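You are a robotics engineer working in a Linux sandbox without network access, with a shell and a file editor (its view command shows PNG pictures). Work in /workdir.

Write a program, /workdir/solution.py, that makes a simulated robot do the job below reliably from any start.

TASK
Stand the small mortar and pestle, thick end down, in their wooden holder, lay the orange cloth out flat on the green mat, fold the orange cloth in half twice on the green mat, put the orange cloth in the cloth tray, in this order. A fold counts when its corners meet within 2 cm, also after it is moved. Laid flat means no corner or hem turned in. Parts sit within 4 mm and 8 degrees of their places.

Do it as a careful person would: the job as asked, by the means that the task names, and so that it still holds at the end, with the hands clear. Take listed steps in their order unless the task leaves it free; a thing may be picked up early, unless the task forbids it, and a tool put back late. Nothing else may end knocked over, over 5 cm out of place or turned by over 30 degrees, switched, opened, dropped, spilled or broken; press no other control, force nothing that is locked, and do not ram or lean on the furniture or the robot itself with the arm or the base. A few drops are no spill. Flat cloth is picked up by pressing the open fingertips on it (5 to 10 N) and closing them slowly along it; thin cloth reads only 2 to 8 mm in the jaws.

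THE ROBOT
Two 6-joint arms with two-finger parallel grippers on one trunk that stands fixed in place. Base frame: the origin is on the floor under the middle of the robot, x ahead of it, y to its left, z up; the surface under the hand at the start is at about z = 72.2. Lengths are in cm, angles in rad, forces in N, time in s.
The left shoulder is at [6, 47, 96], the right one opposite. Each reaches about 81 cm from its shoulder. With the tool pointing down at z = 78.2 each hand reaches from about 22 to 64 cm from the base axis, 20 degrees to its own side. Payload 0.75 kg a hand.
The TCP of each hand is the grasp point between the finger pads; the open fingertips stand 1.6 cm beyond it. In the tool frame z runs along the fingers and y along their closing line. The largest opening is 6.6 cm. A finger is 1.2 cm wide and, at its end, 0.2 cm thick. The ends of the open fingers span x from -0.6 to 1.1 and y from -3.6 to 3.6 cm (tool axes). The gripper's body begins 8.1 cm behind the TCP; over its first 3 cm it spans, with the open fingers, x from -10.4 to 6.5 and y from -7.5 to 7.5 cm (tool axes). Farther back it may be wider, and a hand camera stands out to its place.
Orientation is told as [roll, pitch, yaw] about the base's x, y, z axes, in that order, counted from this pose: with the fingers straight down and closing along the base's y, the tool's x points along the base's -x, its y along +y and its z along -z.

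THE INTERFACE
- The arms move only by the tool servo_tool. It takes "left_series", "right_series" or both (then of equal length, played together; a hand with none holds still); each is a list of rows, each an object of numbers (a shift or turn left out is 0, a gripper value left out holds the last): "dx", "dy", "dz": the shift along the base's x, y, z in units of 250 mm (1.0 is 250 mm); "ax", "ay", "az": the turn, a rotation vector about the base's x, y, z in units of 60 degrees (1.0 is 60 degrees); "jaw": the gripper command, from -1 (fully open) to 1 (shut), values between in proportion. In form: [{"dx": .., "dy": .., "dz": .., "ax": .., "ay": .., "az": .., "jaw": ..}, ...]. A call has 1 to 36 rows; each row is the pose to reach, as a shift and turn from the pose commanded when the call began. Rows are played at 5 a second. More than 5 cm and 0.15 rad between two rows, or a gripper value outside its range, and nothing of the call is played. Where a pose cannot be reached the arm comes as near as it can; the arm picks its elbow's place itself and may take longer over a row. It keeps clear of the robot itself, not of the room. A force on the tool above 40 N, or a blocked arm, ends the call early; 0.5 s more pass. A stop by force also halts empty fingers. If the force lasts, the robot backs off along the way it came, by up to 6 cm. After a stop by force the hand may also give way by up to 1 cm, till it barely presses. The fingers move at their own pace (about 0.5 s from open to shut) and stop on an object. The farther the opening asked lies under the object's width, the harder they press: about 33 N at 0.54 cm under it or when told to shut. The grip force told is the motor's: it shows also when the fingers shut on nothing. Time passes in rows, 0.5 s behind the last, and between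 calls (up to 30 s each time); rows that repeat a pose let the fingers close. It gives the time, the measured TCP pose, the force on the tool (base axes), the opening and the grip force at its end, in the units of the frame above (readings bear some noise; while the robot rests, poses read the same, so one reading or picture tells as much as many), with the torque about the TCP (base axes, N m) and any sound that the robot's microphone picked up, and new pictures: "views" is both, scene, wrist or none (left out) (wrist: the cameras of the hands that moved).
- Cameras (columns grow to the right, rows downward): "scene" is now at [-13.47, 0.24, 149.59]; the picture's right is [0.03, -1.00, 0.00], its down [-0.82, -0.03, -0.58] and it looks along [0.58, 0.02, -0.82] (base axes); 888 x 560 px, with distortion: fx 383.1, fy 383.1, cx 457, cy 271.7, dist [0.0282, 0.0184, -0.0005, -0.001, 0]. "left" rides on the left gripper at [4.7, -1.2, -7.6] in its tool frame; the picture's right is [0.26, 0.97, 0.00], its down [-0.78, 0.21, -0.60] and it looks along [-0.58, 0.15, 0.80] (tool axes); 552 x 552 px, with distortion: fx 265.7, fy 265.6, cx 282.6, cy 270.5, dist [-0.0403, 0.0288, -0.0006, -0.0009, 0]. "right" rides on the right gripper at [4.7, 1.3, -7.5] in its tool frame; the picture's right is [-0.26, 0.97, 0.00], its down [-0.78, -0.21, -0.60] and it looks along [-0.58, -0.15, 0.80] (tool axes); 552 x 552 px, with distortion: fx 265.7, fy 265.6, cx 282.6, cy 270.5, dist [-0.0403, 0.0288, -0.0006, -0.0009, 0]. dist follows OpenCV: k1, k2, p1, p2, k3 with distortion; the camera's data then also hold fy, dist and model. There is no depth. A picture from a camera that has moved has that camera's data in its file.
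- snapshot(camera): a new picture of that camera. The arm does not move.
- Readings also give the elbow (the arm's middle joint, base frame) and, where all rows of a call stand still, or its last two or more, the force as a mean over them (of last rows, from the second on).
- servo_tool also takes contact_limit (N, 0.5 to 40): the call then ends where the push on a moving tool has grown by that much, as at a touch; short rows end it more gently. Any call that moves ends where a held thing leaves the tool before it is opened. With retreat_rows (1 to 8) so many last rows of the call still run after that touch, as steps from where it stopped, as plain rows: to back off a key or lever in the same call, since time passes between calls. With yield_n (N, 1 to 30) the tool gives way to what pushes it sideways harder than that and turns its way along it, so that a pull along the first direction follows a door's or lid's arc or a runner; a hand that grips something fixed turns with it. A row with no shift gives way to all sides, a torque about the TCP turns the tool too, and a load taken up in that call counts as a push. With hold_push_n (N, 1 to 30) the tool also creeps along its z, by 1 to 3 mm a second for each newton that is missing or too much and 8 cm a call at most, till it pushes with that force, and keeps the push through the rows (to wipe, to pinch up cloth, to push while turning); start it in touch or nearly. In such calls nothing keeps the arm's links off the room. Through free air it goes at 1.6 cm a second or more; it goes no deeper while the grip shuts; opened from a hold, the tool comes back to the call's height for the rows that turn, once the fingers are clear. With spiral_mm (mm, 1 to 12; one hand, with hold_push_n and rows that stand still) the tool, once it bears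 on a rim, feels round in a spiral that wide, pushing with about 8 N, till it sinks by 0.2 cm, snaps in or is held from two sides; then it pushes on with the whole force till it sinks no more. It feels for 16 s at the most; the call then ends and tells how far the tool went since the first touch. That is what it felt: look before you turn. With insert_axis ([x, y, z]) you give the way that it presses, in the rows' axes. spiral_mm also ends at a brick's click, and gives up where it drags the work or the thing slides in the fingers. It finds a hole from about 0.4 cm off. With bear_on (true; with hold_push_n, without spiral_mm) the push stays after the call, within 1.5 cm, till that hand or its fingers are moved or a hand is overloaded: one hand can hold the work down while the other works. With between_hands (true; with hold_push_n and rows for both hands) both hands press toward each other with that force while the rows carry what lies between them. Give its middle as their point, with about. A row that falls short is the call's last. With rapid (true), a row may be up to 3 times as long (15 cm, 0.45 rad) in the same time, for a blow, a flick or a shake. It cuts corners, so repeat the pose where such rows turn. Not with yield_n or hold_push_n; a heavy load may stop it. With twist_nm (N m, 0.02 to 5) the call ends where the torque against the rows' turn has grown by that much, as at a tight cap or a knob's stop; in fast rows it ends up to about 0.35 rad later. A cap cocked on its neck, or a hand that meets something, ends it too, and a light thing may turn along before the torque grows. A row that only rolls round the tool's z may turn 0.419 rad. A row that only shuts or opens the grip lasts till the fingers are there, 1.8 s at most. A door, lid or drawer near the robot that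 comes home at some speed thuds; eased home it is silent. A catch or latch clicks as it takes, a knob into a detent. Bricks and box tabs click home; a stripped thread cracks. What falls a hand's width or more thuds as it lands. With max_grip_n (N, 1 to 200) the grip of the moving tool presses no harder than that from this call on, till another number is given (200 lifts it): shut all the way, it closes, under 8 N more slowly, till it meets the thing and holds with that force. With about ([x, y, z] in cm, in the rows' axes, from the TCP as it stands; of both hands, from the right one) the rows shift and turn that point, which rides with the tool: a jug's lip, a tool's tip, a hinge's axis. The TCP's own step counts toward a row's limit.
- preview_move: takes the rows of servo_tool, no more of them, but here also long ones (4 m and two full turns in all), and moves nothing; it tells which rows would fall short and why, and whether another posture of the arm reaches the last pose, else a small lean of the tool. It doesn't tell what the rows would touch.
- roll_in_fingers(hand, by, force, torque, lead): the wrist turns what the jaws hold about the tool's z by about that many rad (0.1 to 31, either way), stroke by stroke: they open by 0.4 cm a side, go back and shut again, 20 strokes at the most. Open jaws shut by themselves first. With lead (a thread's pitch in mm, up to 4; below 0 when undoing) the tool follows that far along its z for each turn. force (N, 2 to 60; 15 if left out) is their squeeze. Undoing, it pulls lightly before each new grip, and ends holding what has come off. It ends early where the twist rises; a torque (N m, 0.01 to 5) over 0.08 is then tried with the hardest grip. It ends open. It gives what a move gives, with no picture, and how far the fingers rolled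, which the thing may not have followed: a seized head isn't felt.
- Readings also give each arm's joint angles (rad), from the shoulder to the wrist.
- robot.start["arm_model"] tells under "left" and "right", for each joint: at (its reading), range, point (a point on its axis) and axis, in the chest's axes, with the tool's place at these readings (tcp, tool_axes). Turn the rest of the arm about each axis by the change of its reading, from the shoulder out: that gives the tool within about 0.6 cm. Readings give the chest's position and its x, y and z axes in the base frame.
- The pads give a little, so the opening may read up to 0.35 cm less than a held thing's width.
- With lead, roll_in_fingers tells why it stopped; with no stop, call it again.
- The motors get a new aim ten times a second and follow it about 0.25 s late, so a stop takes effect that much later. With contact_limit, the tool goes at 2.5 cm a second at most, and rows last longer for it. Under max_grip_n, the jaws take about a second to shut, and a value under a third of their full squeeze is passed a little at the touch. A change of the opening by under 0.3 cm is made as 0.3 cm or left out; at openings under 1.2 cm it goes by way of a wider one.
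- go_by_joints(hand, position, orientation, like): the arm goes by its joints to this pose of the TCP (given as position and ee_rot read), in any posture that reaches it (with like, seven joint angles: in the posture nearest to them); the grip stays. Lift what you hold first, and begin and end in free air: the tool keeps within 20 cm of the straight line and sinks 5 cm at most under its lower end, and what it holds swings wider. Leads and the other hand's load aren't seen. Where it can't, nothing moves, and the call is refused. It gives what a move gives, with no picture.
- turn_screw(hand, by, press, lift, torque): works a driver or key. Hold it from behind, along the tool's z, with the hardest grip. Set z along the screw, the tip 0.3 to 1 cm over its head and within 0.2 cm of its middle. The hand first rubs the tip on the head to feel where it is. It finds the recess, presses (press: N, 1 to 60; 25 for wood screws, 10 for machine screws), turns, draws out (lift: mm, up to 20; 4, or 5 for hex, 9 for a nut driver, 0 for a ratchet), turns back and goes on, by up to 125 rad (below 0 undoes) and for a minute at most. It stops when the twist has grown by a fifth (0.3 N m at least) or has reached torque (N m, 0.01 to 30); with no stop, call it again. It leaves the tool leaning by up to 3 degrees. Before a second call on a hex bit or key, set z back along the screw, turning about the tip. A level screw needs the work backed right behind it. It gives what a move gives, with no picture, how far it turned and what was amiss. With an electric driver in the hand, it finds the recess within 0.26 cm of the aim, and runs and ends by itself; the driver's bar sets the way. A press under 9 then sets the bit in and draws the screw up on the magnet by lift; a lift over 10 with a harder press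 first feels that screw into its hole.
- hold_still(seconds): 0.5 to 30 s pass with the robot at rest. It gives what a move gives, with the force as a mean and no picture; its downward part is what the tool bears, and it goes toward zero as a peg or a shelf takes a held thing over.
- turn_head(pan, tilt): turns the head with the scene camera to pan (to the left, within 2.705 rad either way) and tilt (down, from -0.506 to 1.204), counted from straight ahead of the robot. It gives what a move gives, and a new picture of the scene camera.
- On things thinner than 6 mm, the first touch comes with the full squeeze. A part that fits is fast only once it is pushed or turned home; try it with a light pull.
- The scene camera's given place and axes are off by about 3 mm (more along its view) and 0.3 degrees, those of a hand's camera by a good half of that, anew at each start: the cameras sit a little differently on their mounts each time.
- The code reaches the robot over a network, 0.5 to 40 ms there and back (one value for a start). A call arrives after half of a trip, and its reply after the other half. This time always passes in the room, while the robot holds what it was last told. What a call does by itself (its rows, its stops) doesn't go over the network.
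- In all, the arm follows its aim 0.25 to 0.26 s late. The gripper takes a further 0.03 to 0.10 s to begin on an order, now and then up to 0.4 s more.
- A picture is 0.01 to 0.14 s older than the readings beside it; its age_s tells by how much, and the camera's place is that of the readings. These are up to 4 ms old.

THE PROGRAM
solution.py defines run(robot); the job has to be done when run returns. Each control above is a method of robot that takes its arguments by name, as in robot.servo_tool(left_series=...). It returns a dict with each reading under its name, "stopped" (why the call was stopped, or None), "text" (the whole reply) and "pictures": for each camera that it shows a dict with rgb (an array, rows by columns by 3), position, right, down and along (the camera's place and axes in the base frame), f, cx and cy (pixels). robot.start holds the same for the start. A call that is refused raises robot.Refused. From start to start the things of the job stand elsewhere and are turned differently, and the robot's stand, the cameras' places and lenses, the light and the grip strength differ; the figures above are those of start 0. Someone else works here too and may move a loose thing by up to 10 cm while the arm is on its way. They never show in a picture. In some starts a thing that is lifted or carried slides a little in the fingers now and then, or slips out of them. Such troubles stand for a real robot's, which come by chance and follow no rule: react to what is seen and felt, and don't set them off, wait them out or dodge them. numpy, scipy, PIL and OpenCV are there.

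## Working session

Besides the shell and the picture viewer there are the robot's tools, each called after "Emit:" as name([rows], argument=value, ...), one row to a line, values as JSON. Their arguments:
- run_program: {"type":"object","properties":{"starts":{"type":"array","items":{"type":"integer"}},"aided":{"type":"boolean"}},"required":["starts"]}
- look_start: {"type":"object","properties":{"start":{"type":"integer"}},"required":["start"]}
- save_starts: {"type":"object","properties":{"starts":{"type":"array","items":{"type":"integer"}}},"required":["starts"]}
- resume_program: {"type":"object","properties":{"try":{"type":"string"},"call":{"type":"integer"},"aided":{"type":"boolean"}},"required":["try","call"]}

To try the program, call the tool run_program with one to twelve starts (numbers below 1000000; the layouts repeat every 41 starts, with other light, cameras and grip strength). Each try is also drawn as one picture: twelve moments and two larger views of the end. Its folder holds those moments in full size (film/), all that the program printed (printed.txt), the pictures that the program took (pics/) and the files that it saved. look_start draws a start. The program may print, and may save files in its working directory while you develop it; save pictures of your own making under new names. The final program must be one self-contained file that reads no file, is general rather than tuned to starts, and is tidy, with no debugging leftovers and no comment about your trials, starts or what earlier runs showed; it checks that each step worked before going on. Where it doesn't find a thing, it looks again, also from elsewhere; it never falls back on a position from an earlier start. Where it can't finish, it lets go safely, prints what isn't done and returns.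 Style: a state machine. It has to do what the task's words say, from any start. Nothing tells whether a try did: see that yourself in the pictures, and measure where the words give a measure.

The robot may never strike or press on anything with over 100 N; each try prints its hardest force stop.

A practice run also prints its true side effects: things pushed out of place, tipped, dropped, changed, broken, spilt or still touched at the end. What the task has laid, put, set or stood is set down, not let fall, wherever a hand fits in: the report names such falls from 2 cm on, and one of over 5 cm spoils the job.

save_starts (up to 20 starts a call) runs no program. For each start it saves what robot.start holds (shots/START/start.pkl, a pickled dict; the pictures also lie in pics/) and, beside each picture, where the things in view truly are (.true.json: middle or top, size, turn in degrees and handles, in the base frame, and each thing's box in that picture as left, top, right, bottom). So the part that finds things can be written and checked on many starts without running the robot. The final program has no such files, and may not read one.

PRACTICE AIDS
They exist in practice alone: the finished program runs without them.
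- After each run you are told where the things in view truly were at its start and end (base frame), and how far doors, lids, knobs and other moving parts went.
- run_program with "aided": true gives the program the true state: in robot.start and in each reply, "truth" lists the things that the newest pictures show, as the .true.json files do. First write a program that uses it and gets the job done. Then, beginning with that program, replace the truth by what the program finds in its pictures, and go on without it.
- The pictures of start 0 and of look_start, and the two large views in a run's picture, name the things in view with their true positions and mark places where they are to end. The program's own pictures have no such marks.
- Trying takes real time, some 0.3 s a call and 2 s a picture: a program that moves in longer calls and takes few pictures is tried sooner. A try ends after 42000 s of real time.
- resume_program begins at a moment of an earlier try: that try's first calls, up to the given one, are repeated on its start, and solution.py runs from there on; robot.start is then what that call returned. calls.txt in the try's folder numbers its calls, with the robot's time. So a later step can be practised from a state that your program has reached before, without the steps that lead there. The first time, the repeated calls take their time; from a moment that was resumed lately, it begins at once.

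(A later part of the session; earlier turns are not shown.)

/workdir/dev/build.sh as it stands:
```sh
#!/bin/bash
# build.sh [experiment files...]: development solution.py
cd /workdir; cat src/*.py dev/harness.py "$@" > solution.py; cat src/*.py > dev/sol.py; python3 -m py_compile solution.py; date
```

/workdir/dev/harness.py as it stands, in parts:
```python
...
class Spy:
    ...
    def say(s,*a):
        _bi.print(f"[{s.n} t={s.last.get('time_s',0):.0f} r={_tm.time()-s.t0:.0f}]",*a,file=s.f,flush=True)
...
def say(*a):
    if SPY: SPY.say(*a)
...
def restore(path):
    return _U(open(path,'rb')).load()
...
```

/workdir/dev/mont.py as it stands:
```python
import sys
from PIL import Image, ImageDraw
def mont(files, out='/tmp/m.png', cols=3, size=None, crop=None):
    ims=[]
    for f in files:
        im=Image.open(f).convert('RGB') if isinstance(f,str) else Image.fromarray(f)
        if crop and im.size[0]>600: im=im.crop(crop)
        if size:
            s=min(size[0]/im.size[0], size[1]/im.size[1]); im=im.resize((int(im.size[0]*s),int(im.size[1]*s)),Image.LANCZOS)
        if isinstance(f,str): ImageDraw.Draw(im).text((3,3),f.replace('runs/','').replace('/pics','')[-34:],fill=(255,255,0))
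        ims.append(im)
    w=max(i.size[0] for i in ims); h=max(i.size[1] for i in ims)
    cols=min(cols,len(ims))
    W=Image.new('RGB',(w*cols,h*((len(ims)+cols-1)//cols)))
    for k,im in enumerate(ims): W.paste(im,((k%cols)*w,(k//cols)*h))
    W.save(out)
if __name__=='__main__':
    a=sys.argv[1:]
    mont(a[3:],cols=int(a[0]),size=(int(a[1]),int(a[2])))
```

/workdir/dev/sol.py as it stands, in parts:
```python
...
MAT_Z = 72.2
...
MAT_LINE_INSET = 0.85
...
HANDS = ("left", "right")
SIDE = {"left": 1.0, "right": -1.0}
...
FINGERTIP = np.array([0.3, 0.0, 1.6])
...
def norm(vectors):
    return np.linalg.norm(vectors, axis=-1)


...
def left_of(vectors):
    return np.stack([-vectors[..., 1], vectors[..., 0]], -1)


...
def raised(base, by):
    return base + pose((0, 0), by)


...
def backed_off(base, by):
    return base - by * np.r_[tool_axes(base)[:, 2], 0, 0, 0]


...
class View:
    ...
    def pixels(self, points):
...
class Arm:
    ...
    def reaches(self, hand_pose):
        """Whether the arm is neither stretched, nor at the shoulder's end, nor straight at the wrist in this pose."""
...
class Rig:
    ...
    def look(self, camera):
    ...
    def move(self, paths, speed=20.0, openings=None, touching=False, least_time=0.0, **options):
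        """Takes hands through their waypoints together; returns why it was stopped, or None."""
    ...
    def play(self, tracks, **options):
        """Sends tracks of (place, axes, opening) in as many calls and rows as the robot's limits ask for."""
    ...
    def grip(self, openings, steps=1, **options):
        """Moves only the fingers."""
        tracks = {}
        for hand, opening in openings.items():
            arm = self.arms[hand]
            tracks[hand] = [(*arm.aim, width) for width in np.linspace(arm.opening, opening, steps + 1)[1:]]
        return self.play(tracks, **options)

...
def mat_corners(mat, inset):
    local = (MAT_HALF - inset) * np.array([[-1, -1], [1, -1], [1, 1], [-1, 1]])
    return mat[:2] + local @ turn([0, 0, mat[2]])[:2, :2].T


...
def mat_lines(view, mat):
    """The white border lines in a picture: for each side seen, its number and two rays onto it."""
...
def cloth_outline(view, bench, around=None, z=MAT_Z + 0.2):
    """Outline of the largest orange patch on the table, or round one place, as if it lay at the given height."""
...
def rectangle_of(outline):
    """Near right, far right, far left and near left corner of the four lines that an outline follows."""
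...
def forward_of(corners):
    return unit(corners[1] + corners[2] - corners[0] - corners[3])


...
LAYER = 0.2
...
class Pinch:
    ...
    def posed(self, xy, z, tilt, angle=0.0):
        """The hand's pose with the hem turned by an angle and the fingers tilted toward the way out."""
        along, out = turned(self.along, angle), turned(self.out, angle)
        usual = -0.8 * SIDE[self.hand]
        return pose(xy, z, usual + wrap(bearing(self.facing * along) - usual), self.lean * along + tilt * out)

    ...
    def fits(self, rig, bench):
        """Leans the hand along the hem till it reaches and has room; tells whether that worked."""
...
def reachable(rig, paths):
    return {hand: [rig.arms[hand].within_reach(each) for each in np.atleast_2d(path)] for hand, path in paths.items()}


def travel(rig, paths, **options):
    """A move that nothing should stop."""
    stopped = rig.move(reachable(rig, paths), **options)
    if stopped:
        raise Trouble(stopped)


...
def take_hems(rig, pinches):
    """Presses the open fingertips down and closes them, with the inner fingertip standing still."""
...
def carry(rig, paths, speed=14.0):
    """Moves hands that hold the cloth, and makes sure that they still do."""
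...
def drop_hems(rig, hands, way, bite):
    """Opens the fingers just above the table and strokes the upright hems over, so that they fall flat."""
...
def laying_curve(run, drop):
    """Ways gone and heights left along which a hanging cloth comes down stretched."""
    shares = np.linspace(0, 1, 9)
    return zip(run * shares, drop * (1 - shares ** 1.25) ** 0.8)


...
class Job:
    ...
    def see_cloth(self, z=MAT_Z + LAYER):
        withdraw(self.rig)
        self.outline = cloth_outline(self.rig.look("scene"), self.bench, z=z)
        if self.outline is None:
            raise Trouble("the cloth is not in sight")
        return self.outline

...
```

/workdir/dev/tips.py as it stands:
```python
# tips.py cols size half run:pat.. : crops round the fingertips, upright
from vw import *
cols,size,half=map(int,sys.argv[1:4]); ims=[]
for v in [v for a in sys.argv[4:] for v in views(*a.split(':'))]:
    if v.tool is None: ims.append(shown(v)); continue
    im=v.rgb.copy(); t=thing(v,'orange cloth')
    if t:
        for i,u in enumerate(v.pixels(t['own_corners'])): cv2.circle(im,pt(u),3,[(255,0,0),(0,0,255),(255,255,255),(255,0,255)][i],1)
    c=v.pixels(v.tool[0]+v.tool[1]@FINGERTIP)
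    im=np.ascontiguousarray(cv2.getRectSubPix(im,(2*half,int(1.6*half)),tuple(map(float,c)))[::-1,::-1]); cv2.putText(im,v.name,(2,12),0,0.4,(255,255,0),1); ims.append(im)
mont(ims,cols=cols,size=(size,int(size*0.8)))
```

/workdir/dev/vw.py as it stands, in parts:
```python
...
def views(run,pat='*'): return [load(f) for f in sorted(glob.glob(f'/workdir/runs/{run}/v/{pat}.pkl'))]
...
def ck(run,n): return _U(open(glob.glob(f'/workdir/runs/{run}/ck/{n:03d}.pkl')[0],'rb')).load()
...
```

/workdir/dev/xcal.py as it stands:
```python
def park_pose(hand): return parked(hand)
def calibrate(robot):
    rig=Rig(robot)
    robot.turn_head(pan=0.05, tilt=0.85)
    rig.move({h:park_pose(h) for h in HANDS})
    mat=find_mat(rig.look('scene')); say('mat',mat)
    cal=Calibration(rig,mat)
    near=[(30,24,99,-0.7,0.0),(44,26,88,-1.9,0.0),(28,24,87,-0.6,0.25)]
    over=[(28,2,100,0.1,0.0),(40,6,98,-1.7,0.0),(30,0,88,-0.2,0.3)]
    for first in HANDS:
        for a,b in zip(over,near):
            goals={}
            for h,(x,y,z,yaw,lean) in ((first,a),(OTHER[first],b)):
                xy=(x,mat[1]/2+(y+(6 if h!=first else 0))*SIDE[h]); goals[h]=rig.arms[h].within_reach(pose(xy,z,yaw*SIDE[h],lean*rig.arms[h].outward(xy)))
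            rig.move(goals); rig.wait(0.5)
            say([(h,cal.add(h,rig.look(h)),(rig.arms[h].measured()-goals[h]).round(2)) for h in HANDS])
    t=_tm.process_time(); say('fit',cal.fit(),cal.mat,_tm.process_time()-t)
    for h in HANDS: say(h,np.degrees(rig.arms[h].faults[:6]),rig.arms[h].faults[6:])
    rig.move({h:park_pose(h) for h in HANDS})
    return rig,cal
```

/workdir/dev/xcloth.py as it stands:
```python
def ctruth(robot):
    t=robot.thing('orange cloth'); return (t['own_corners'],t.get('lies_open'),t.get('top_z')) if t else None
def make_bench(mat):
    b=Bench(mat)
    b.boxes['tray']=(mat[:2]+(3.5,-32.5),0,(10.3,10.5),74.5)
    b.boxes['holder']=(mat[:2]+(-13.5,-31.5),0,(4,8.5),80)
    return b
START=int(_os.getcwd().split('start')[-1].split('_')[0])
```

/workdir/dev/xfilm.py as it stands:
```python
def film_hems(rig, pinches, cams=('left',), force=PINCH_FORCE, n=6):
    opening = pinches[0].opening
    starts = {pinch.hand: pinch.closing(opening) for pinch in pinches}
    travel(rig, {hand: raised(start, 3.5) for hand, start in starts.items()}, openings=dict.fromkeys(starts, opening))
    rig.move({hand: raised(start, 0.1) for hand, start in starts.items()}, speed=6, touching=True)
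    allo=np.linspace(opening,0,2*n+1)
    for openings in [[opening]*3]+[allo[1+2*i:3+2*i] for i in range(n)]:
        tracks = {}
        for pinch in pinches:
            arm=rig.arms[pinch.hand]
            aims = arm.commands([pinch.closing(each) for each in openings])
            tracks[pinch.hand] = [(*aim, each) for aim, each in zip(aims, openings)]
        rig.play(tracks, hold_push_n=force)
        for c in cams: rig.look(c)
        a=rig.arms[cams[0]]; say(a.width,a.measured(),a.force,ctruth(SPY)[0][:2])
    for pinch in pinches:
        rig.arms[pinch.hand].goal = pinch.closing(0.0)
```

Emit:
resume_program(try="019_start16", call=91, aided=true)

```text
start 16: the program ran to its end; ended at 177 s after 22 calls; force stops 0; side effects: mc cloth is still touched; picture: runs/023_start16/film.png
truly, at the start (base frame, cm): small cream mortar middle [24.8, 31.3, 73.7], turned -21.0 degrees; small cream pestle middle [26.2, 41.0, 75.5], turned 66.0 degrees; orange cloth middle [40.8, 33.9, 74.3], its own corners [[47.3, 31.9, 72.1], [40.1, 25.5, 72.1], [39.6, 29.5, 78.6], [41.8, 47.0, 72.2]], 22% lying open; green mat top [36.5, -2.0, 72.2], turned -90.0 degrees; cloth tray top [40.0, -34.5, 72.4], turned -90.0 degrees
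truly, at the end (base frame, cm): small cream mortar middle [24.8, 31.3, 73.7], turned -21.0 degrees; small cream pestle middle [26.2, 41.0, 75.5], turned 66.0 degrees; orange cloth middle [43.1, 1.4, 72.7], its own corners [[26.9, 6.9, 72.6], [30.3, 8.5, 76.5], [57.8, 9.6, 72.3], [57.6, 9.6, 72.1]], 48% lying open; green mat top [36.5, -2.0, 72.2], turned -90.0 degrees; cloth tray top [40.0, -34.5, 72.4], turned -90.0 degrees; wooden mortar holder middle [23.0, -33.5, 73.7], turned -90.0 degrees; cloth tray middle [40.0, -34.5, 73.2], turned -90.0 degrees; leaflet middle [71.1, 1.0, 85.3], turned 90.0 degrees
```

```bash
cd /workdir; dev/lg '023*' . 260; python3 dev/tips.py 4 440 130 '023*:*left*' 
```

```text
== 023_start16
[1 t=161 r=1] LOOK 500 [[32.03, 16.06, 31.28, 15.81], [-1.21, -0.61, -0.29, -0.59]] [[26.6, 8.0, 72.5], [27.6, 9.0, 72.5], [57.8, 9.6, 72.3], [57.6, 9.6, 72.1]], 0.5, 73.8
[3 t=166 r=4] tip_near [27.39, 7.8] -> [27.64, 7.51] 
[4 t=166 r=5] tip_near [27.93, -8.0] -> [28.05, -6.97] 
[8 t=170 r=11] 3.72 [28.46 5.52 72.72 1.61 0.16 -0.27] [ 2.5 -3. 8.6] [[26.6, 8.0, 72.5], [27.6, 9.0, 72.5]]
[10 t=171 r=15] 3.2 [28.17 5.42 72.67 1.6 0.15 -0.27] [-7.2 9.7 10.3] [[26.6, 8.0, 72.3], [27.5, 8.9, 72.5]]
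[12 t=172 r=18] 2.52 [28.84 5.53 72.65 1.61 0.16 -0.27] [-3.2 5.3 3. ] [[26.9, 8.1, 72.5], [27.7, 9.0, 72.7]]
[14 t=173 r=23] 1.85 [28.94 5.37 72.59 1.6 0.16 -0.27] [-8.7 14.1 14.2] [[27.0, 7.7, 73.1], [27.7, 8.8, 73.1]]
[16 t=174 r=28] 1.04 [29.47 5.42 72.69 1.6 0.16 -0.28] [-3. 4.7 1.5] [[27.6, 7.7, 72.3], [27.9, 8.5, 73.8]]
[17 t=175 r=33] STOPPED stopped in row 2 right hand: the held thing left the tool; the commanded pose is now the measured one
[18 t=175 r=34] 0.57 [29.77 5.3 72.63 1.61 0.16 -0.28] [ 0.5 -1.3 0.7] [[28.2, 7.7, 72.3], [28.4, 8.3, 73.9]]
[20 t=176 r=38] 0.16 [30.04 5.23 72.69 1.6 0.16 -0.28] [-3.9 5.7 5.9] [[28.2, 7.5, 72.3], [28.7, 8.3, 74.0]]
[21 t=177 r=42] carry -> None [0.16, 0.18]
[22 t=177 r=42] [[26.9, 6.9, 72.6], [30.3, 8.5, 76.5], [57.8, 9.6, 72.3], [57.6, 9.6, 72.1]], 0.48, 76.8
[22 t=177 r=42] end
```

View /tmp/m.png

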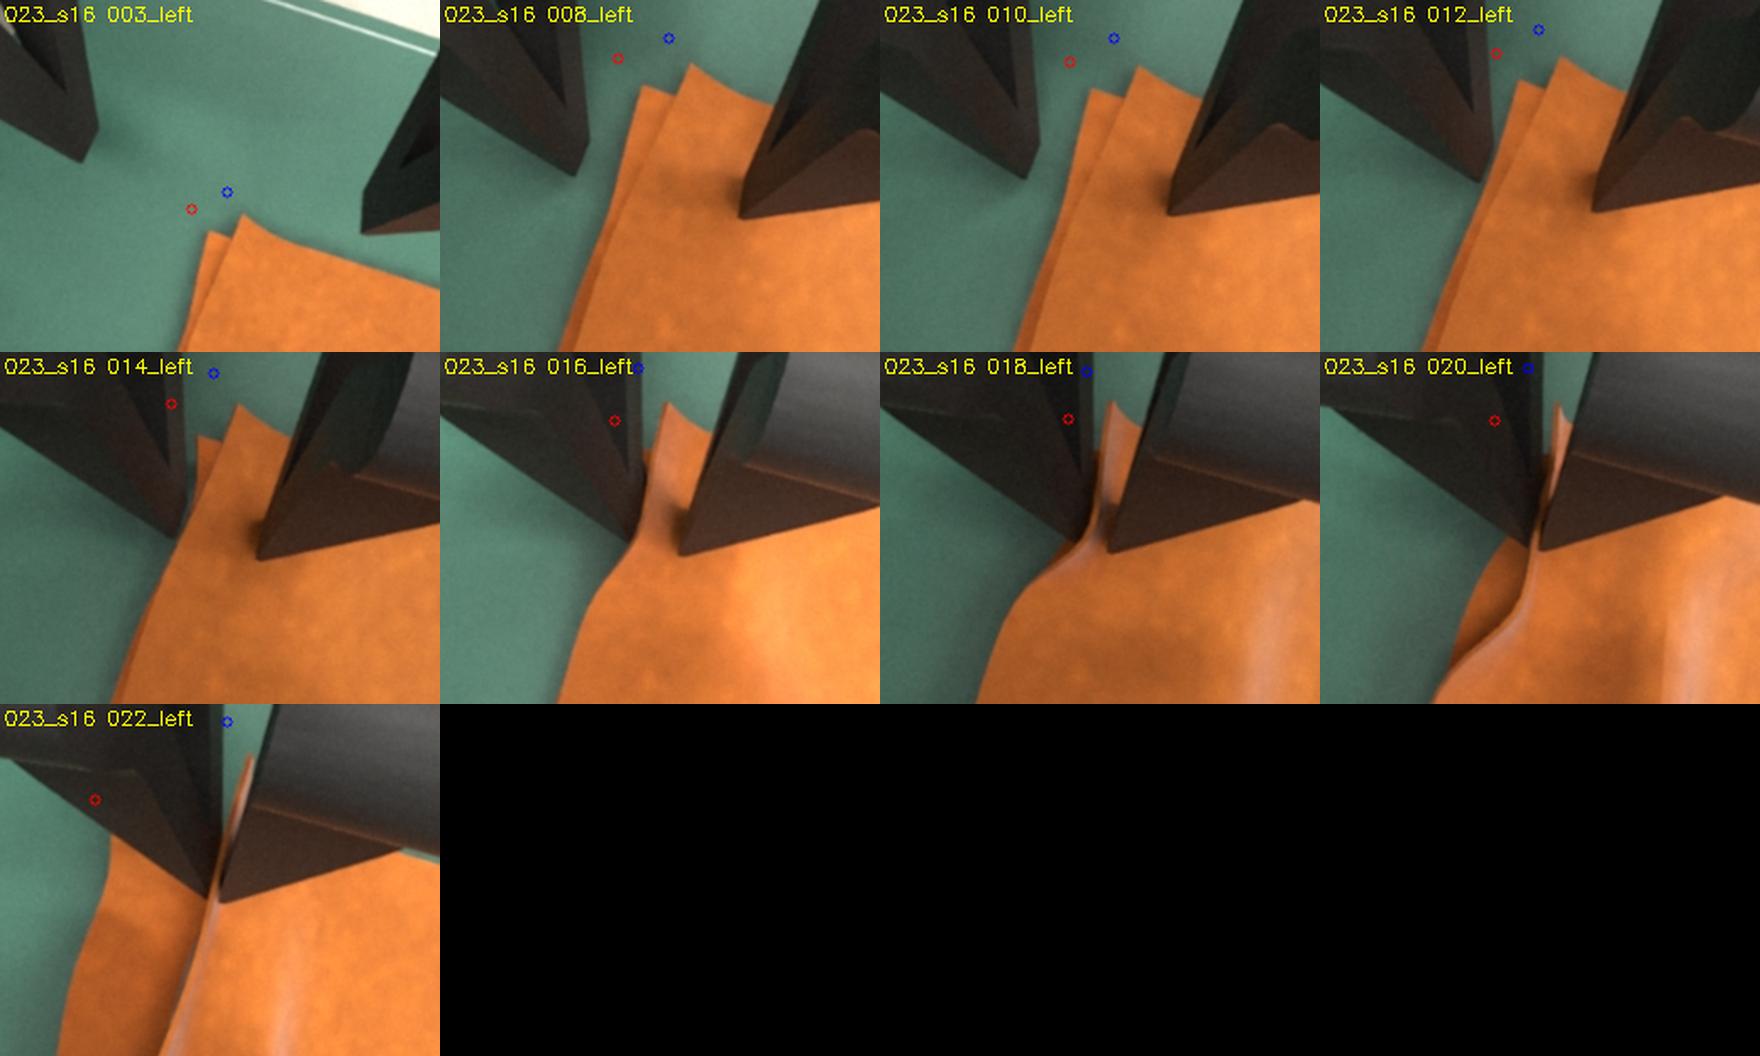

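```bash
cd /workdir
cat > dev/e15.py <<'E'
class Pleat(Pinch):
    def closing(self,opening): return self.posed(self.spot,MAT_Z+LAYER+.4*self.lean,0)
def main(robot):
    job,_=restore('/workdir/runs/019_start16/ck/009.pkl'); rig,bench=job.rig,job.bench
    c=rectangle_of(job.see_cloth()); ahead=forward_of(c); mid=c.mean(0)
    ps=[Pleat(h,mid+left_of(ahead)*5.2*SIDE[h],-ahead,-SIDE[h]*left_of(ahead),0,0) for h in HANDS]
    for p in ps: p.opening=6.0; p.facing=-1; p.lean=.3; say(p.fits(rig,bench),p.lean)
    travel(rig,{p.hand:backed_off(p.closing(6),9) for p in ps})
    take_hems(rig,ps); rig.look('left'); rig.look('right')
    th=lambda st:{p.hand:[p.posed(p.spot+ahead*d,MAT_Z+h,t) for d,h,t in st] for p in ps}
    carry(rig,th([(0,8,0)]),speed=10); rig.look('scene'); say(ctruth(robot))
    carry(rig,th([(0,16,0),(6,16,0)]),speed=10); rig.look('scene');rig.look('left'); say(ctruth(robot))
    carry(rig,th([(6-g,1.3+l,.4*g/19) for g,l in laying_curve(19,13)]),speed=10); rig.look('left'); rig.look('scene'); say(ctruth(robot))
    drop_hems(rig,HANDS,-ahead,3)
    job.see_cloth()
E
dev/build.sh dev/xcal.py dev/xcloth.py dev/xjob.py dev/xfilm.py dev/e15.py
```

```text
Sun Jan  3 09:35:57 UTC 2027
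```

Emit:
resume_program(try="019_start16", call=91, aided=true)

```text
start 16: the program ran to its end; ended at 194 s after 19 calls; force stops 0; side effects: none; picture: runs/024_start16/film.png
truly, at the start (base frame, cm): small cream mortar middle [24.8, 31.3, 73.7], turned -21.0 degrees; small cream pestle middle [26.2, 41.0, 75.5], turned 66.0 degrees; orange cloth middle [40.8, 33.9, 74.3], its own corners [[47.3, 31.9, 72.1], [40.1, 25.5, 72.1], [39.6, 29.5, 78.6], [41.8, 47.0, 72.2]], 22% lying open; green mat top [36.5, -2.0, 72.2], turned -90.0 degrees; cloth tray top [40.0, -34.5, 72.4], turned -90.0 degrees
truly, at the end (base frame, cm): small cream mortar middle [24.8, 31.3, 73.7], turned -21.0 degrees; small cream pestle middle [26.2, 41.0, 75.5], turned 66.0 degrees; orange cloth middle [30.7, 0.9, 72.7], its own corners [[38.8, 9.1, 72.3], [34.1, 10.8, 72.3], [37.4, 8.6, 72.6], [39.0, 7.0, 72.3]], 28% lying open; green mat top [36.5, -2.0, 72.2], turned -90.0 degrees; cloth tray top [40.0, -34.5, 72.4], turned -90.0 degrees; wooden mortar holder middle [23.0, -33.5, 73.7], turned -90.0 degrees; cloth tray middle [40.0, -34.5, 73.2], turned -90.0 degrees
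```

```bash
cd /workdir; dev/lg '024*' . 260; python3 dev/vw.py 5 330 '024*:*' 
```

```text
== 024_start16
[1 t=161 r=1] LOOK 500 [[32.03, 16.06, 31.28, 15.81], [-1.21, -0.61, -0.29, -0.59]] [[26.6, 8.0, 72.5], [27.6, 9.0, 72.5], [57.8, 9.6, 72.3], [57.6, 9.6, 72.1]], 0.5, 73.8
[1 t=161 r=1] True 0.3
[1 t=161 r=1] True 0.3
[5 t=178 r=55] take_hems ['P', 'l', [43.32, 5.57], [-1.0, -0.03], 0.3, 'P', 'r', [43.63, -4.83], [-1.0, -0.03], 0.3] -> None [0.36, 0.34], [[0.14, -0.37, 0.27], [0.43, 0.49, 0.09]]
[8 t=180 r=66] carry -> None [0.34, 0.34]
[9 t=180 r=66] [[32.6, 10.4, 72.6], [34.8, 11.1, 72.4], [51.0, 10.0, 72.3], [52.8, 8.9, 72.3]], 0.34, 82.5
[10 t=182 r=78] carry -> None [0.34, 0.34]
[12 t=182 r=79] [[48.8, 9.5, 74.0], [47.7, 10.4, 76.2], [50.6, 9.3, 76.4], [48.9, 7.3, 74.3]], 0.09, 90.8
[13 t=186 r=95] carry -> None [0.34, 0.34]
[15 t=186 r=96] [[43.1, 8.8, 72.3], [38.5, 10.7, 72.3], [41.7, 8.6, 72.5], [43.3, 6.9, 72.3]], 0.24, 76.0
[19 t=194 r=114] LOOK 274 [[15.68, 19.02, 17.1, 15.8], [-1.14, -0.42, -2.58, -0.47]] [[38.8, 9.1, 72.3], [34.1, 10.8, 72.3], [37.4, 8.6, 72.6], [39.0, 7.0, 72.3]], 0.28, 75.0
[19 t=194 r=114] end
```

View /tmp/m.png

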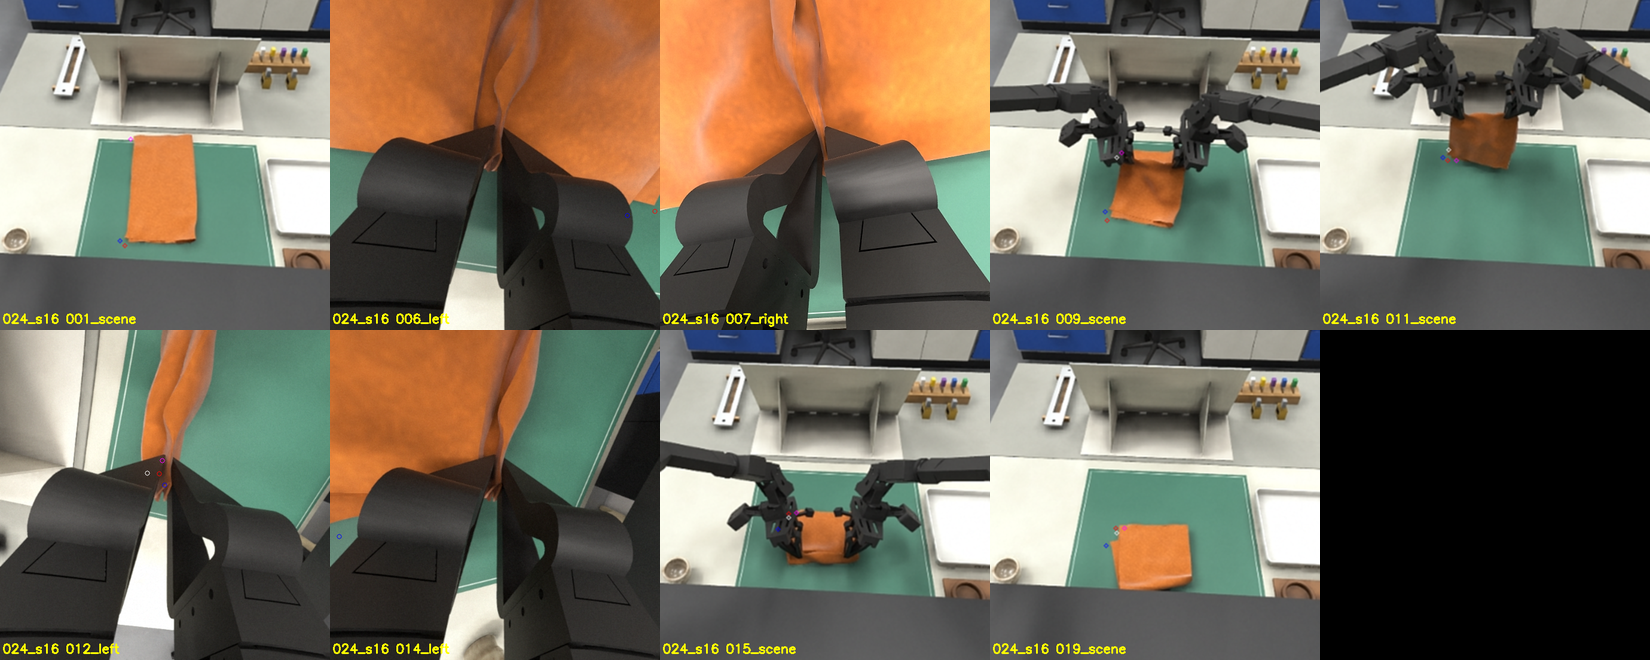

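```bash
cd /workdir; cat dev/xscoop.py; sed -n 25,60p dev/e10.py; dev/lg '01[45]*' . 170
```

```text
def tip_near(view,bench,xy,z=72.4):
    o=cloth_outline(view,bench,xy,z); t=tips_of(o); i=t[np.argmin(norm(o[t]-xy)+inner_angles(o)[t])]
    return o[i]
def quad(o):
    t=tips_of(o); c=o.mean(0)
    return np.array([o[np.argmax(o@d)] for d in ((-1,-1),(1,-1),(1,1),(-1,1))])
def edge_pose(arm,xy,z,out,facing,tilt,least=0.05):
    way=left_of(out)*np.sign(left_of(out)@facing)
    for lean in np.arange(least,0.9,0.03):
        p=pose(xy,z,bearing(way),lean*way+tilt*out)
        if arm.reaches(raised(p,-0.5)): return p
    raise Trouble('reach')
def edge_pinch(rig,goals,w):
    rig.move({h:[rig.arms[h].within_reach(raised(g,5)),raised(g,1.5)] for h,g in goals.items()},openings=dict.fromkeys(goals,w))
    rig.move(goals,speed=5,touching=True)
    rig.grip(dict.fromkeys(goals, w), steps=3, hold_push_n=5)
    if rig.grip(dict.fromkeys(goals, 0), steps=2, hold_push_n=5): rig.grip(dict.fromkeys(goals,0))
def topple(rig,outs,by=2.8,w=1.5):
    A=rig.arms
    rig.move({h:A[h].within_reach(A[h].goal+pose(u*0.5,0)) for h,u in outs.items()},openings=dict.fromkeys(outs,w))
    rig.move({h:A[h].within_reach(A[h].goal+pose(u*by,0,0,0.1*u)) for h,u in outs.items()},speed=6)
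    rig.move({h:[A[h].within_reach(raised(A[h].goal,8)),parked(h)] for h in outs},openings=dict.fromkeys(outs,6.6))

def scoop(rig,goals,outs,w,push=5,more=0.0):
    """goals: closed poses at the inner finger's place"""
    A=rig.arms
    at=lambda h,w_: goals[h]+pose(outs[h]*w_/2,goals[h][4:]@outs[h]*w_/2*0.5,0,-more*outs[h]*np.clip(1-w_/2,0,0.6)/0.6)
    rig.move({h:[A[h].within_reach(raised(at(h,w),4)),raised(at(h,w),1.5)] for h in goals},openings=dict.fromkeys(goals,w))
    rig.move({h:at(h,w) for h in goals},speed=5,touching=True)
    n=int(w/0.35); ws=np.r_[[w]*4,np.linspace(w,0,n+1)[1:],0,0]
    tr={h:[(*aim,w_) for aim,w_ in zip(A[h].commands([at(h,x) for x in np.r_[ws[1:],0]]),ws)] for h in goals}
    if rig.play(tr,hold_push_n=push): rig.grip(dict.fromkeys(goals,0))
    for h in goals: A[h].goal=at(h,0)
    say('scooped',[(A[h].measured()-A[h].goal,A[h].width,A[h].force) for h in goals])
    """goals: closed poses at the inner finger's place"""
    A=rig.arms
    at=lambda h,w_: goals[h]+pose(outs[h]*w_/2,goals[h][4:]@outs[h]*w_/2*0.5,0,-more*outs[h]*np.clip(1-w_/2,0,0.6)/0.6)
    rig.move({h:[A[h].within_reach(raised(at(h,w),4)),raised(at(h,w),1.5)] for h in goals},openings=dict.fromkeys(goals,w))
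    rig.move({h:at(h,w) for h in goals},speed=5,touching=True)
    n=int(w/0.35); ws=np.r_[[w]*4,np.linspace(w,0,n+1)[1:],0,0]
    tr={h:[(*aim,w_) for aim,w_ in zip(A[h].commands([at(h,x) for x in np.r_[ws[1:],0]]),ws)] for h in goals}
    if rig.play(tr,hold_push_n=push): rig.grip(dict.fromkeys(goals,0))
    for h in goals: A[h].goal=at(h,0)
    say('scooped',[(A[h].measured()-A[h].goal,A[h].width,A[h].force) for h in goals])
def main(robot):
    rig,bench,held=restore('/workdir/runs/013_start16/ck/018.pkl'); A=rig.arms
    U={h:np.array([0,SIDE[h]]) for h in HANDS}; face=np.array([1.,0])
    for mode,x,b,tilt,more in (('s',36,2.2,0.2,0),('s',33,2.2,0.2,0.25),('s',38,2.8,0.17,0),('p',35,0,0,0)):
        o=cloth_outline(rig.look('scene'),bench); o=o[abs(o[:,0]-x)<0.5]
        E={h:o[np.argmax(o@U[h])] for h in HANDS}
        rig.move({h:pose(E[h],80,0) for h in HANDS},openings=dict.fromkeys(HANDS,6.6))
        for h in HANDS:
            o=cloth_outline(rig.look(h),bench,E[h],72.5); o=o[abs(o[:,0]-x)<0.5]; E[h]=o[np.argmax(o@U[h])]
        if mode=='s':
            G={h:edge_pose(A[h],E[h]-U[h]*b,72.6,U[h],face,-tilt,0) for h in HANDS}
            scoop(rig,G,U,b+1.2,more=more)
        else:
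            G={h:edge_pose(A[h],E[h]-U[h]*2.8,72.6,U[h],face,0,0) for h in HANDS}
            edge_pinch(rig,G,4.4)
        rig.move({h:[G[h]+pose(-U[h]*d,z) for d,z in ((1,2.5),(6,8))] for h in HANDS},speed=10)
        for h in HANDS: rig.look(h)
        say(mode,b,tilt,ctruth(robot),[a.width for a in A.values()])
        rig.move({h:pose(G[h][:2],73.6,G[h][3]) for h in HANDS},speed=10)
        topple(rig,U,by=3.2,w=1.8)
    rig.look('scene'); say(ctruth(robot))
== 014_start16
[7 t=156 r=19] scooped [[ 0.4 , 0.01, 0.06, -0. , 0.01, -0. ], 0.18, [-2.9, 4.4, 8.6], [ 0.48, 0.15, -0.05, -0. , 0.01, 0.01], 0.62, [-4.5, -5.3, 9.9]]
[10 t=158 r=28] s 2.2 0.2 [[30.4, -16.3, 77.4], [30.3, -16.1, 76.9], [32.5, 9.4, 76.7], [27.9, 12.4, 72.3]], 0.4, 80.7 [0.18, 0.23]
[21 t=181 r=80] scooped [[ 0.57, -0.66, -0.01, 0.01, 0.02, -0.02], 0.42, [-1.2, 1.3, 9.8], [ 0.57, 0.19, -0.08, -0.01, 0.01, 0.01], 0.52, [-4.9, -4.9, 9.7]]
[24 t=183 r=89] s 2.2 0.2 [[28.2, -11.6, 80.6], [27.4, -12.0, 80.4], [31.4, 5.6, 75.7], [27.6, 11.1, 72.3]], 0.39, 80.7 [0.18, 0.26]
[35 t=205 r=139] scooped [[ 0.56, -0.17, 0.37, 0. , 0.01, -0. ], 0.55, [-4.7, 6.6, 7.8], [ 0.26, 0.1 , -0.15, -0. , 0. , 0. ], 0.29, [-6.3, -5.3, 8.9]]
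[38 t=208 r=149] s 2.8 0.17 [[33.6, -15.7, 73.8], [32.7, -15.5, 73.3], [32.7, 6.8, 74.9], [34.1, 9.1, 73.9]], 0.31, 82.0 [0.26, 0.29]
[53 t=231 r=217] p 0 0 [[28.2, -17.3, 72.4], [26.8, -16.1, 72.3], [30.9, 4.7, 79.4], [32.2, 3.4, 77.0]], 0.37, 81.5 [0.44, 0.0]
[58 t=239 r=238] [[28.1, -16.8, 72.4], [26.7, -15.7, 72.3], [28.3, 10.6, 72.3], [31.3, 7.6, 72.4]], 0.46, 75.5
[58 t=239 r=238] end
== 015_start16
[4 t=153 r=13] dragged [[26.2, -16.8, 72.5], [25.3, -15.7, 72.5], [26.5, 13.8, 72.6], [26.7, 13.7, 72.3]], 0.5, 73.9 [[33.7 , 9.32, 72.69, -1.57, 0.02, -0.32], [ 33.49, -
[6 t=157 r=19] LOOK [ 26.57 -17.42 41.89 -18.21 42.08 13.66 26.52 13.33] [[25.8, -16.9, 72.5], [24.9, -15.9, 72.6], [25.5, 14.1, 72.5], [25.7, 14.0, 72.3]], 0.51, 73.8
[11 t=171 r=44] scooped [[ 0.58, 0.04, 0.1 , -0.01, 0.01, 0.01], 0.65, [-3.9, -5. , 10.1]]
[14 t=175 r=60] Traceback most recent call last:
 File "solution.py", line 758, in run
 try: mainSPY
 ~~~~^^^^^
 File "solution.py", line 841, in main
 rig.move{h:[A[h].within_reachposeg[:2]-u*d,72.4+z,g[3],g[4:]*k for d,z,k in 7,9.5,0.7,13,12.5,0.3,19,9.5,0],'left':pose40,26,80,-1.57,0,-0.3},speed=12
 ~~~~~~~~^^^^^^^^^^^^^^^^^^^^^^^^^^^^^^^^^^^^^^^^^^^^^^^^^^^^^^^^^^^^^^^^^^^^^^^^^^^^^^^^^^^^^^^^^^^^^^^^^^^^^^^^^^^^^^^^^^^^^^^^^^^^^^^^^^^^^^^^^^^^^^^^^^^^^^^^^^^^^^^^^
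 File "solution.py", line 279, in move
 steps = np.[np.diffpath, axis=0 for path in paths.values]
ValueError: setting an element with a sequence. The requested has an inhomogeneous shape after 1 dimensions. The detected shape was 2, + inhomogeneous part.
[14 t=175 r=60] end
```

```bash
cd /workdir; cat > dev/xtrial.py <<'E'
class Sc(Pinch):
    h=0.25; tmax=0.3; more=0.0
    def closing(self,o):
        t=self.tilt if self.tilt else min(self.tmax,self.h/max(o,.01))
        return self.posed(self.spot+self.out*(o/2+self.more*(o/self.opening-1)),MAT_Z+LAYER+.4*self.lean,-t)
def trial(job,where,bite,tilt=0,force=8,lean=0.28,**kw):
    global PINCH_FORCE
    rig,bench=job.rig,job.bench; c=rectangle_of(job.outline); ahead=forward_of(c); L=left_of(ahead)
    if where==0: hem,out,along,facing=c[3]-2.2*L,-ahead,-L,-1
    else: hem,out,along,facing=c[3]+ahead*where,L,ahead,1
    p=Sc('left',hem-out*bite,out,along,bite,tilt); p.facing,p.lean=facing,lean; p.__dict__.update(kw)
    while not rig.arms['left'].reaches(p.closing(p.opening)): p.lean+=.03
    hv=backed_off(p.closing(p.opening),7); travel(rig,{'left':[raised(rig.arms['left'].goal,4),raised(hv,3),hv]},openings={'left':6.6})
    o=cloth_outline(rig.look('left'),bench,hem); o=o[(abs((o-hem)@along)<.6)&(norm(o-hem)<3)]; p.spot=p.spot+out*((o-hem)@out).max()
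    PINCH_FORCE=force; take_hems(rig,[p]); w0=rig.arms['left'].width
    carry(rig,{'left':[p.posed(p.spot-out*d,MAT_Z+h,-.1) for d,h in ((.5,2),(2,4.5))]},speed=10); rig.look('left')
    say('TRIAL',where,bite,tilt,force,round(p.lean,2),kw,w0,rig.arms['left'].width)
    rig.move(reachable(rig,{'left':[p.posed(p.spot-out*d,MAT_Z+h,t) for d,h,t in ((.5,2.5,0),(0,1.2,.1))]}),speed=10)
    drop_hems(rig,['left'],out,bite)
E
cat > dev/e16.py <<'E'
def main(robot):
    job,_=restore('/workdir/runs/019_start16/ck/009.pkl')
    for w,b in ((0,2.4),(27,2.4),(18,2.4),(10,2.4)):
        try: trial(job,w,b,tmax=0.22 if w==0 else 0.3)
        except Trouble as e: say('TRIAL',e)
    job.see_cloth()
E
cat > dev/tr.sh <<'E'
#!/bin/bash
# tr.sh run : TRIAL lines + crops
cd /workdir; dev/lg "$1*" 'TRIAL|TEXT|STOP|Error|LOOK' 200
python3 dev/tips.py 4 330 150 $(grep -h TRIAL runs/$1*/log.txt | sed -E "s/^\[([0-9]+) .*/\1/" | while read n; do printf "$1*:%03d_left " $n; done)
E
chmod +x dev/tr.sh; dev/build.sh dev/xcal.py dev/xcloth.py dev/xjob.py dev/xtrial.py dev/e16.py
```

```text
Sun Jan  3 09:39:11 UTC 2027
```

Emit:
resume_program(try="019_start16", call=91, aided=true)

```text
start 16: the program ran to its end; ended at 239 s after 43 calls; force stops 1, the hardest at 45 N; side effects: none; picture: runs/025_start16/film.png
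truly, at the start (base frame, cm): small cream mortar middle [24.8, 31.3, 73.7], turned -21.0 degrees; small cream pestle middle [26.2, 41.0, 75.5], turned 66.0 degrees; orange cloth middle [40.8, 33.9, 74.3], its own corners [[47.3, 31.9, 72.1], [40.1, 25.5, 72.1], [39.6, 29.5, 78.6], [41.8, 47.0, 72.2]], 22% lying open; green mat top [36.5, -2.0, 72.2], turned -90.0 degrees; cloth tray top [40.0, -34.5, 72.4], turned -90.0 degrees
truly, at the end (base frame, cm): small cream mortar middle [24.8, 31.3, 73.7], turned -21.0 degrees; small cream pestle middle [26.2, 41.0, 75.5], turned 66.0 degrees; orange cloth middle [43.4, 3.3, 72.5], its own corners [[27.7, 9.1, 72.6], [27.8, 9.7, 72.9], [57.9, 12.5, 72.3], [57.5, 12.6, 72.1]], 50% lying open; green mat top [36.5, -2.0, 72.2], turned -90.0 degrees; cloth tray top [40.0, -34.5, 72.4], turned -90.0 degrees; wooden mortar holder middle [23.0, -33.5, 73.7], turned -90.0 degrees; cloth tray middle [40.0, -34.5, 73.2], turned -90.0 degrees
```

```bash
cd /workdir; dev/tr.sh 025
```

```text
== 025_start16
[5 t=170 r=14] STOPPED stopped in row 6 left hand: the force on the tool passed its limit at 45 N the readings are from after the stop; the commanded pose is now the measured one
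[8 t=172 r=23] TRIAL 0 2.4 0 8 0.28 {'tmax': 0.22} 0.23 0.23
[18 t=193 r=72] TRIAL 27 2.4 0 8 0.28 {'tmax': 0.3} 0.68 0.23
[28 t=212 r=121] TRIAL 18 2.4 0 8 0.28 {'tmax': 0.3} 0.65 0.21
[38 t=231 r=170] TRIAL 10 2.4 0 8 0.28 {'tmax': 0.3} 0.6 0.18
[43 t=239 r=184] LOOK 495 [[32.58, 15.9, 30.79, 15.42], [-1.32, -0.57, -0.4, -0.3]] [[27.7, 9.1, 72.6], [27.8, 9.7, 72.9], [57.9, 12.5, 72.3], [57.5, 12.6, 72.1]], 0.5, 73.5
```

View /tmp/m.png

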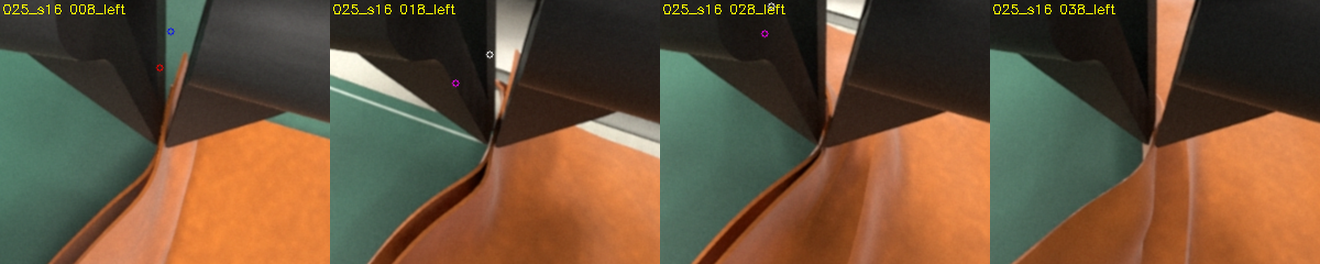

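```bash
cd /workdir; grep -n "w0\.[2-7]" runs/025_start16/trace.txt | cut -c1-120 | head -12; cat >> dev/xtrial.py <<'E'
def take_still(rig,pinches):
    opening = pinches[0].opening
    starts = {pinch.hand: pinch.closing(opening) for pinch in pinches}
    travel(rig, {hand: raised(start, 3) for hand, start in starts.items()}, openings=dict.fromkeys(starts, opening))
    rig.move({hand: raised(start, 0.1) for hand, start in starts.items()}, speed=6, touching=True)
    openings = np.r_[[opening] * 3, np.linspace(opening, 0, int(opening / 0.4) + 1), 0]
    if rig.play({p.hand:[(*rig.arms[p.hand].aim,o) for o in openings] for p in pinches}, hold_push_n=PINCH_FORCE):
        rig.grip(dict.fromkeys(starts, 0.0))
    for p in pinches: p.spot=starts[p.hand][:2]
E
cat > dev/e16.py <<'E'
take_hems=take_still
def main(robot):
    job,_=restore('/workdir/runs/019_start16/ck/009.pkl')
    for w,b in ((0,2.8),(27,2.8),(18,2.8),(10,2.8)):
        try: trial(job,w,b,0.1,5,opening=b+1.0)
        except Trouble as e: say('TRIAL',e)
    job.see_cloth()
E
dev/build.sh dev/xcal.py dev/xcloth.py dev/xjob.py dev/xtrial.py dev/e16.py
```

```text
6:6 servo_tool 170.8 | l [27.53, 6.64, 73.73] F[-0.3, 1.0, 2.6] w0.23 
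7:7 servo_tool 172.3 | l [31.39, 7.33, 77.73] F[-0.3, -0.9, -5.7] w0.23 
9:9 servo_tool 173.8 | l [29.55, 7.42, 74.59] F[-5.3, 6.6, 3.9] w0.23 
16:16 servo_tool 191.5 | l [54.41, 8.06, 73.39] F[-1.6, 2.6, 11.7] w0.68 
17:17 servo_tool 193.2 | l [54.21, 6.51, 76.49] F[2.6, -2.3, -5.5] w0.23 
19:19 servo_tool 194.6 | l [54.17, 7.68, 75.3] F[0.0, -2.2, 3.5] w0.23 
26:26 servo_tool 210.6 | l [45.69, 8.99, 73.4] F[-5.9, 6.7, 11.3] w0.65 
27:27 servo_tool 212.3 | l [45.62, 7.37, 76.93] F[-0.1, -0.9, -6.6] w0.21 
29:29 servo_tool 213.8 | l [45.77, 8.69, 75.49] F[-6.8, 9.8, 2.8] w0.21 
36:36 servo_tool 229.3 | l [37.6, 8.67, 73.48] F[-5.6, 9.6, 12.9] w0.6 
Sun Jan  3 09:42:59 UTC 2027
```

Emit:
resume_program(try="019_start16", call=91, aided=true)

```text
start 16: the program ran to its end; ended at 238 s after 42 calls; force stops 0; side effects: none; picture: runs/026_start16/film.png
truly, at the start (base frame, cm): small cream mortar middle [24.8, 31.3, 73.7], turned -21.0 degrees; small cream pestle middle [26.2, 41.0, 75.5], turned 66.0 degrees; orange cloth middle [40.8, 33.9, 74.3], its own corners [[47.3, 31.9, 72.1], [40.1, 25.5, 72.1], [39.6, 29.5, 78.6], [41.8, 47.0, 72.2]], 22% lying open; green mat top [36.5, -2.0, 72.2], turned -90.0 degrees; cloth tray top [40.0, -34.5, 72.4], turned -90.0 degrees
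truly, at the end (base frame, cm): small cream mortar middle [24.8, 31.3, 73.7], turned -21.0 degrees; small cream pestle middle [26.2, 41.0, 75.5], turned 66.0 degrees; orange cloth middle [42.5, 6.3, 72.5], its own corners [[26.9, 10.6, 72.5], [27.1, 13.3, 72.6], [55.6, 16.4, 72.4], [55.3, 16.3, 72.3]], 50% lying open; green mat top [36.5, -2.0, 72.2], turned -90.0 degrees; cloth tray top [40.0, -34.5, 72.4], turned -90.0 degrees; wooden mortar holder middle [23.0, -33.5, 73.7], turned -90.0 degrees; cloth tray middle [40.0, -34.5, 73.2], turned -90.0 degrees
```

```bash
cd /workdir; dev/tr.sh 026;  grep -n "w0\.[1-7]" runs/026_start16/trace.txt | cut -c1-120 | head -12
```

```text
== 026_start16
[7 t=174 r=25] TRIAL 0 2.8 0.1 5 0.28 {'opening': 3.8} 0.18 0.18
[17 t=196 r=91] TRIAL 27 2.8 0.1 5 0.28 {'opening': 3.8} 0.47 0.31
[27 t=216 r=143] TRIAL 18 2.8 0.1 5 0.28 {'opening': 3.8} 0.49 0.34
[37 t=230 r=175] TRIAL 10 2.8 0.1 5 0.28 {'opening': 3.8} 0.29 0.29
[42 t=238 r=192] LOOK 494 [[32.75, 15.3, 29.59, 16.85], [-0.89, -0.7, -0.06, -0.34]] [[26.9, 10.6, 72.5], [27.1, 13.3, 72.6], [55.6, 16.4, 72.4], [55.3, 16.3, 72.3]], 0.5, 74.1
5:5 servo_tool 172.5 | l [27.99, 6.6, 73.39] F[0.1, 1.1, 8.1] w0.18 
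6:6 servo_tool 174.0 | l [29.74, 7.32, 76.74] F[0.1, -0.8, -6.7] w0.18 
8:8 servo_tool 175.5 | l [28.08, 7.24, 74.59] F[-4.7, 6.9, 3.4] w0.18 
15:15 servo_tool 194.6 | l [54.5, 8.97, 73.81] F[-5.4, 4.5, 8.5] w0.47 
16:16 servo_tool 196.2 | l [54.12, 7.51, 76.55] F[-8.9, 8.1, 1.4] w0.31 
18:18 servo_tool 197.6 | l [54.14, 9.12, 74.27] F[1.6, -1.5, 6.8] w0.31 
25:25 servo_tool 214.4 | l [45.3, 11.45, 73.9] F[-5.5, 4.9, 9.5] w0.49 
26:26 servo_tool 215.9 | l [45.19, 10.09, 77.17] F[0.8, -0.2, -6.0] w0.34 
28:28 servo_tool 217.5 | l [45.19, 11.42, 75.06] F[-5.2, 8.6, 2.6] w0.34 
35:35 servo_tool 228.5 | l [37.63, 10.57, 73.98] F[-1.8, 2.0, 7.6] w0.29 
36:36 servo_tool 230.1 | l [37.65, 9.25, 77.35] F[1.7, -0.4, -6.3] w0.29 
38:38 servo_tool 231.6 | l [37.71, 10.5, 75.32] F[-4.9, 6.9, 2.5] w0.29 
```

View /tmp/m.png

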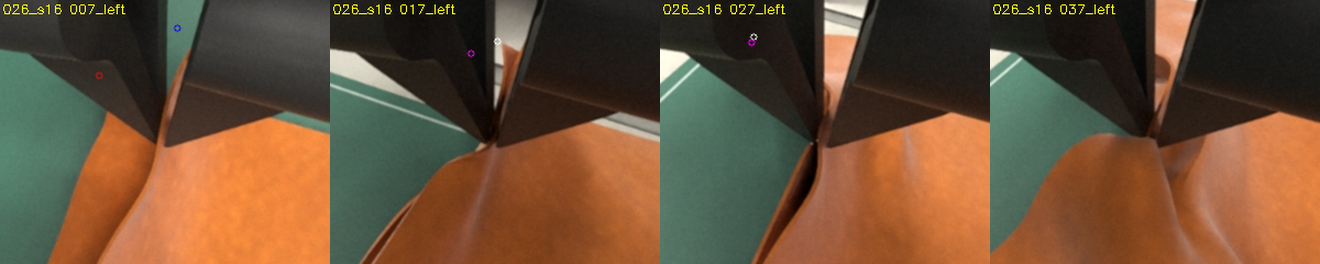

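```bash
cd /workdir/dev; cat > t.py <<'E'
from vw import *
job,_=ck('019*',9); mat=job.bench.mat
corners=np.column_stack([mat_corners(mat,MAT_LINE_INSET),[MAT_Z]*4])
for v in views('023*','*left')+views('023*','*right')+views('026*','*left'):
    planes=np.cross(corners-v.place,np.roll(corners,-1,0)-v.place)@v.axes
    print(v.name,v.hands[v.name.split('_')[-1]][0],[(s,(r@planes[s]/norm(planes[s,:2])).round(1).tolist()) for s,r in mat_lines(v,mat)])
v=views('023*','014_left')[0]; ims=[]
for v in views('023*','01[0246]_left'):
    c=v.pixels(v.tool[0]+v.tool[1]@FINGERTIP)
    im=cv2.getRectSubPix(v.rgb,(130,130),tuple(map(float,c)))[::-1,::-1]
    ims.append(cv2.resize((255*(im/255.)**0.7).astype(np.uint8),(450,450),interpolation=cv2.INTER_CUBIC))
mont(ims,cols=4)
E
python3 t.py
```

```text
023_s16 003_left [26.96  8.26 78.92  1.61  0.16 -0.26] [(2, [1.3, 0.2])]
023_s16 008_left [28.46  5.52 72.72  1.61  0.16 -0.27] [(2, [2.3, 1.2])]
023_s16 010_left [28.17  5.42 72.67  1.6   0.15 -0.27] [(2, [1.1, 0.3])]
023_s16 012_left [28.84  5.53 72.65  1.61  0.16 -0.27] [(2, [1.4, 0.6])]
023_s16 014_left [28.94  5.37 72.59  1.6   0.16 -0.27] [(2, [1.0, 0.3])]
023_s16 016_left [29.47  5.42 72.69  1.6   0.16 -0.28] [(2, [2.4, 2.0])]
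023_s16 018_left [29.77  5.3  72.63  1.61  0.16 -0.28] [(2, [1.5, 1.3])]
023_s16 020_left [30.04  5.23 72.69  1.6   0.16 -0.28] [(2, [2.8, 1.1])]
023_s16 022_left [31.18  5.34 75.17  1.61  0.11 -0.28] [(2, [2.2, 0.8])]
023_s16 004_right [27.32 -8.42 79.01 -1.54  0.12  0.26] [(0, [-0.5, -0.6]), (3, [1.6, 1.0])]
026_s16 002_left [27.45  7.94 79.2   1.61  0.1  -0.26] [(2, [0.6, -0.1])]
026_s16 007_left [30.19  5.4  75.99  1.6   0.11 -0.28] [(2, [2.1, 0.8])]
026_s16 012_left [52.18  8.46 78.71  0.03  0.27 -0.08] [(1, [0.2, 0.2]), (2, [1.7, 2.2])]
026_s16 017_left [54.37  6.   75.48  0.03  0.27 -0.09] [(1, [3.8, 3.6]), (2, [2.1, 2.5])]
026_s16 022_left [43.63  8.68 78.9   0.04  0.28 -0.08] [(1, [1.2, 0.9]), (2, [2.1, 2.2])]
026_s16 027_left [45.37  8.68 76.    0.02  0.28 -0.09] [(1, [1.9, 1.7]), (2, [2.1, 2.6])]
026_s16 032_left [35.67  8.12 79.45  0.04  0.29 -0.09] [(2, [1.1, 1.2])]
026_s16 037_left [37.6   7.88 76.07  0.03  0.28 -0.09] [(1, [1.4, 1.4]), (2, [1.5, 1.7])]
```

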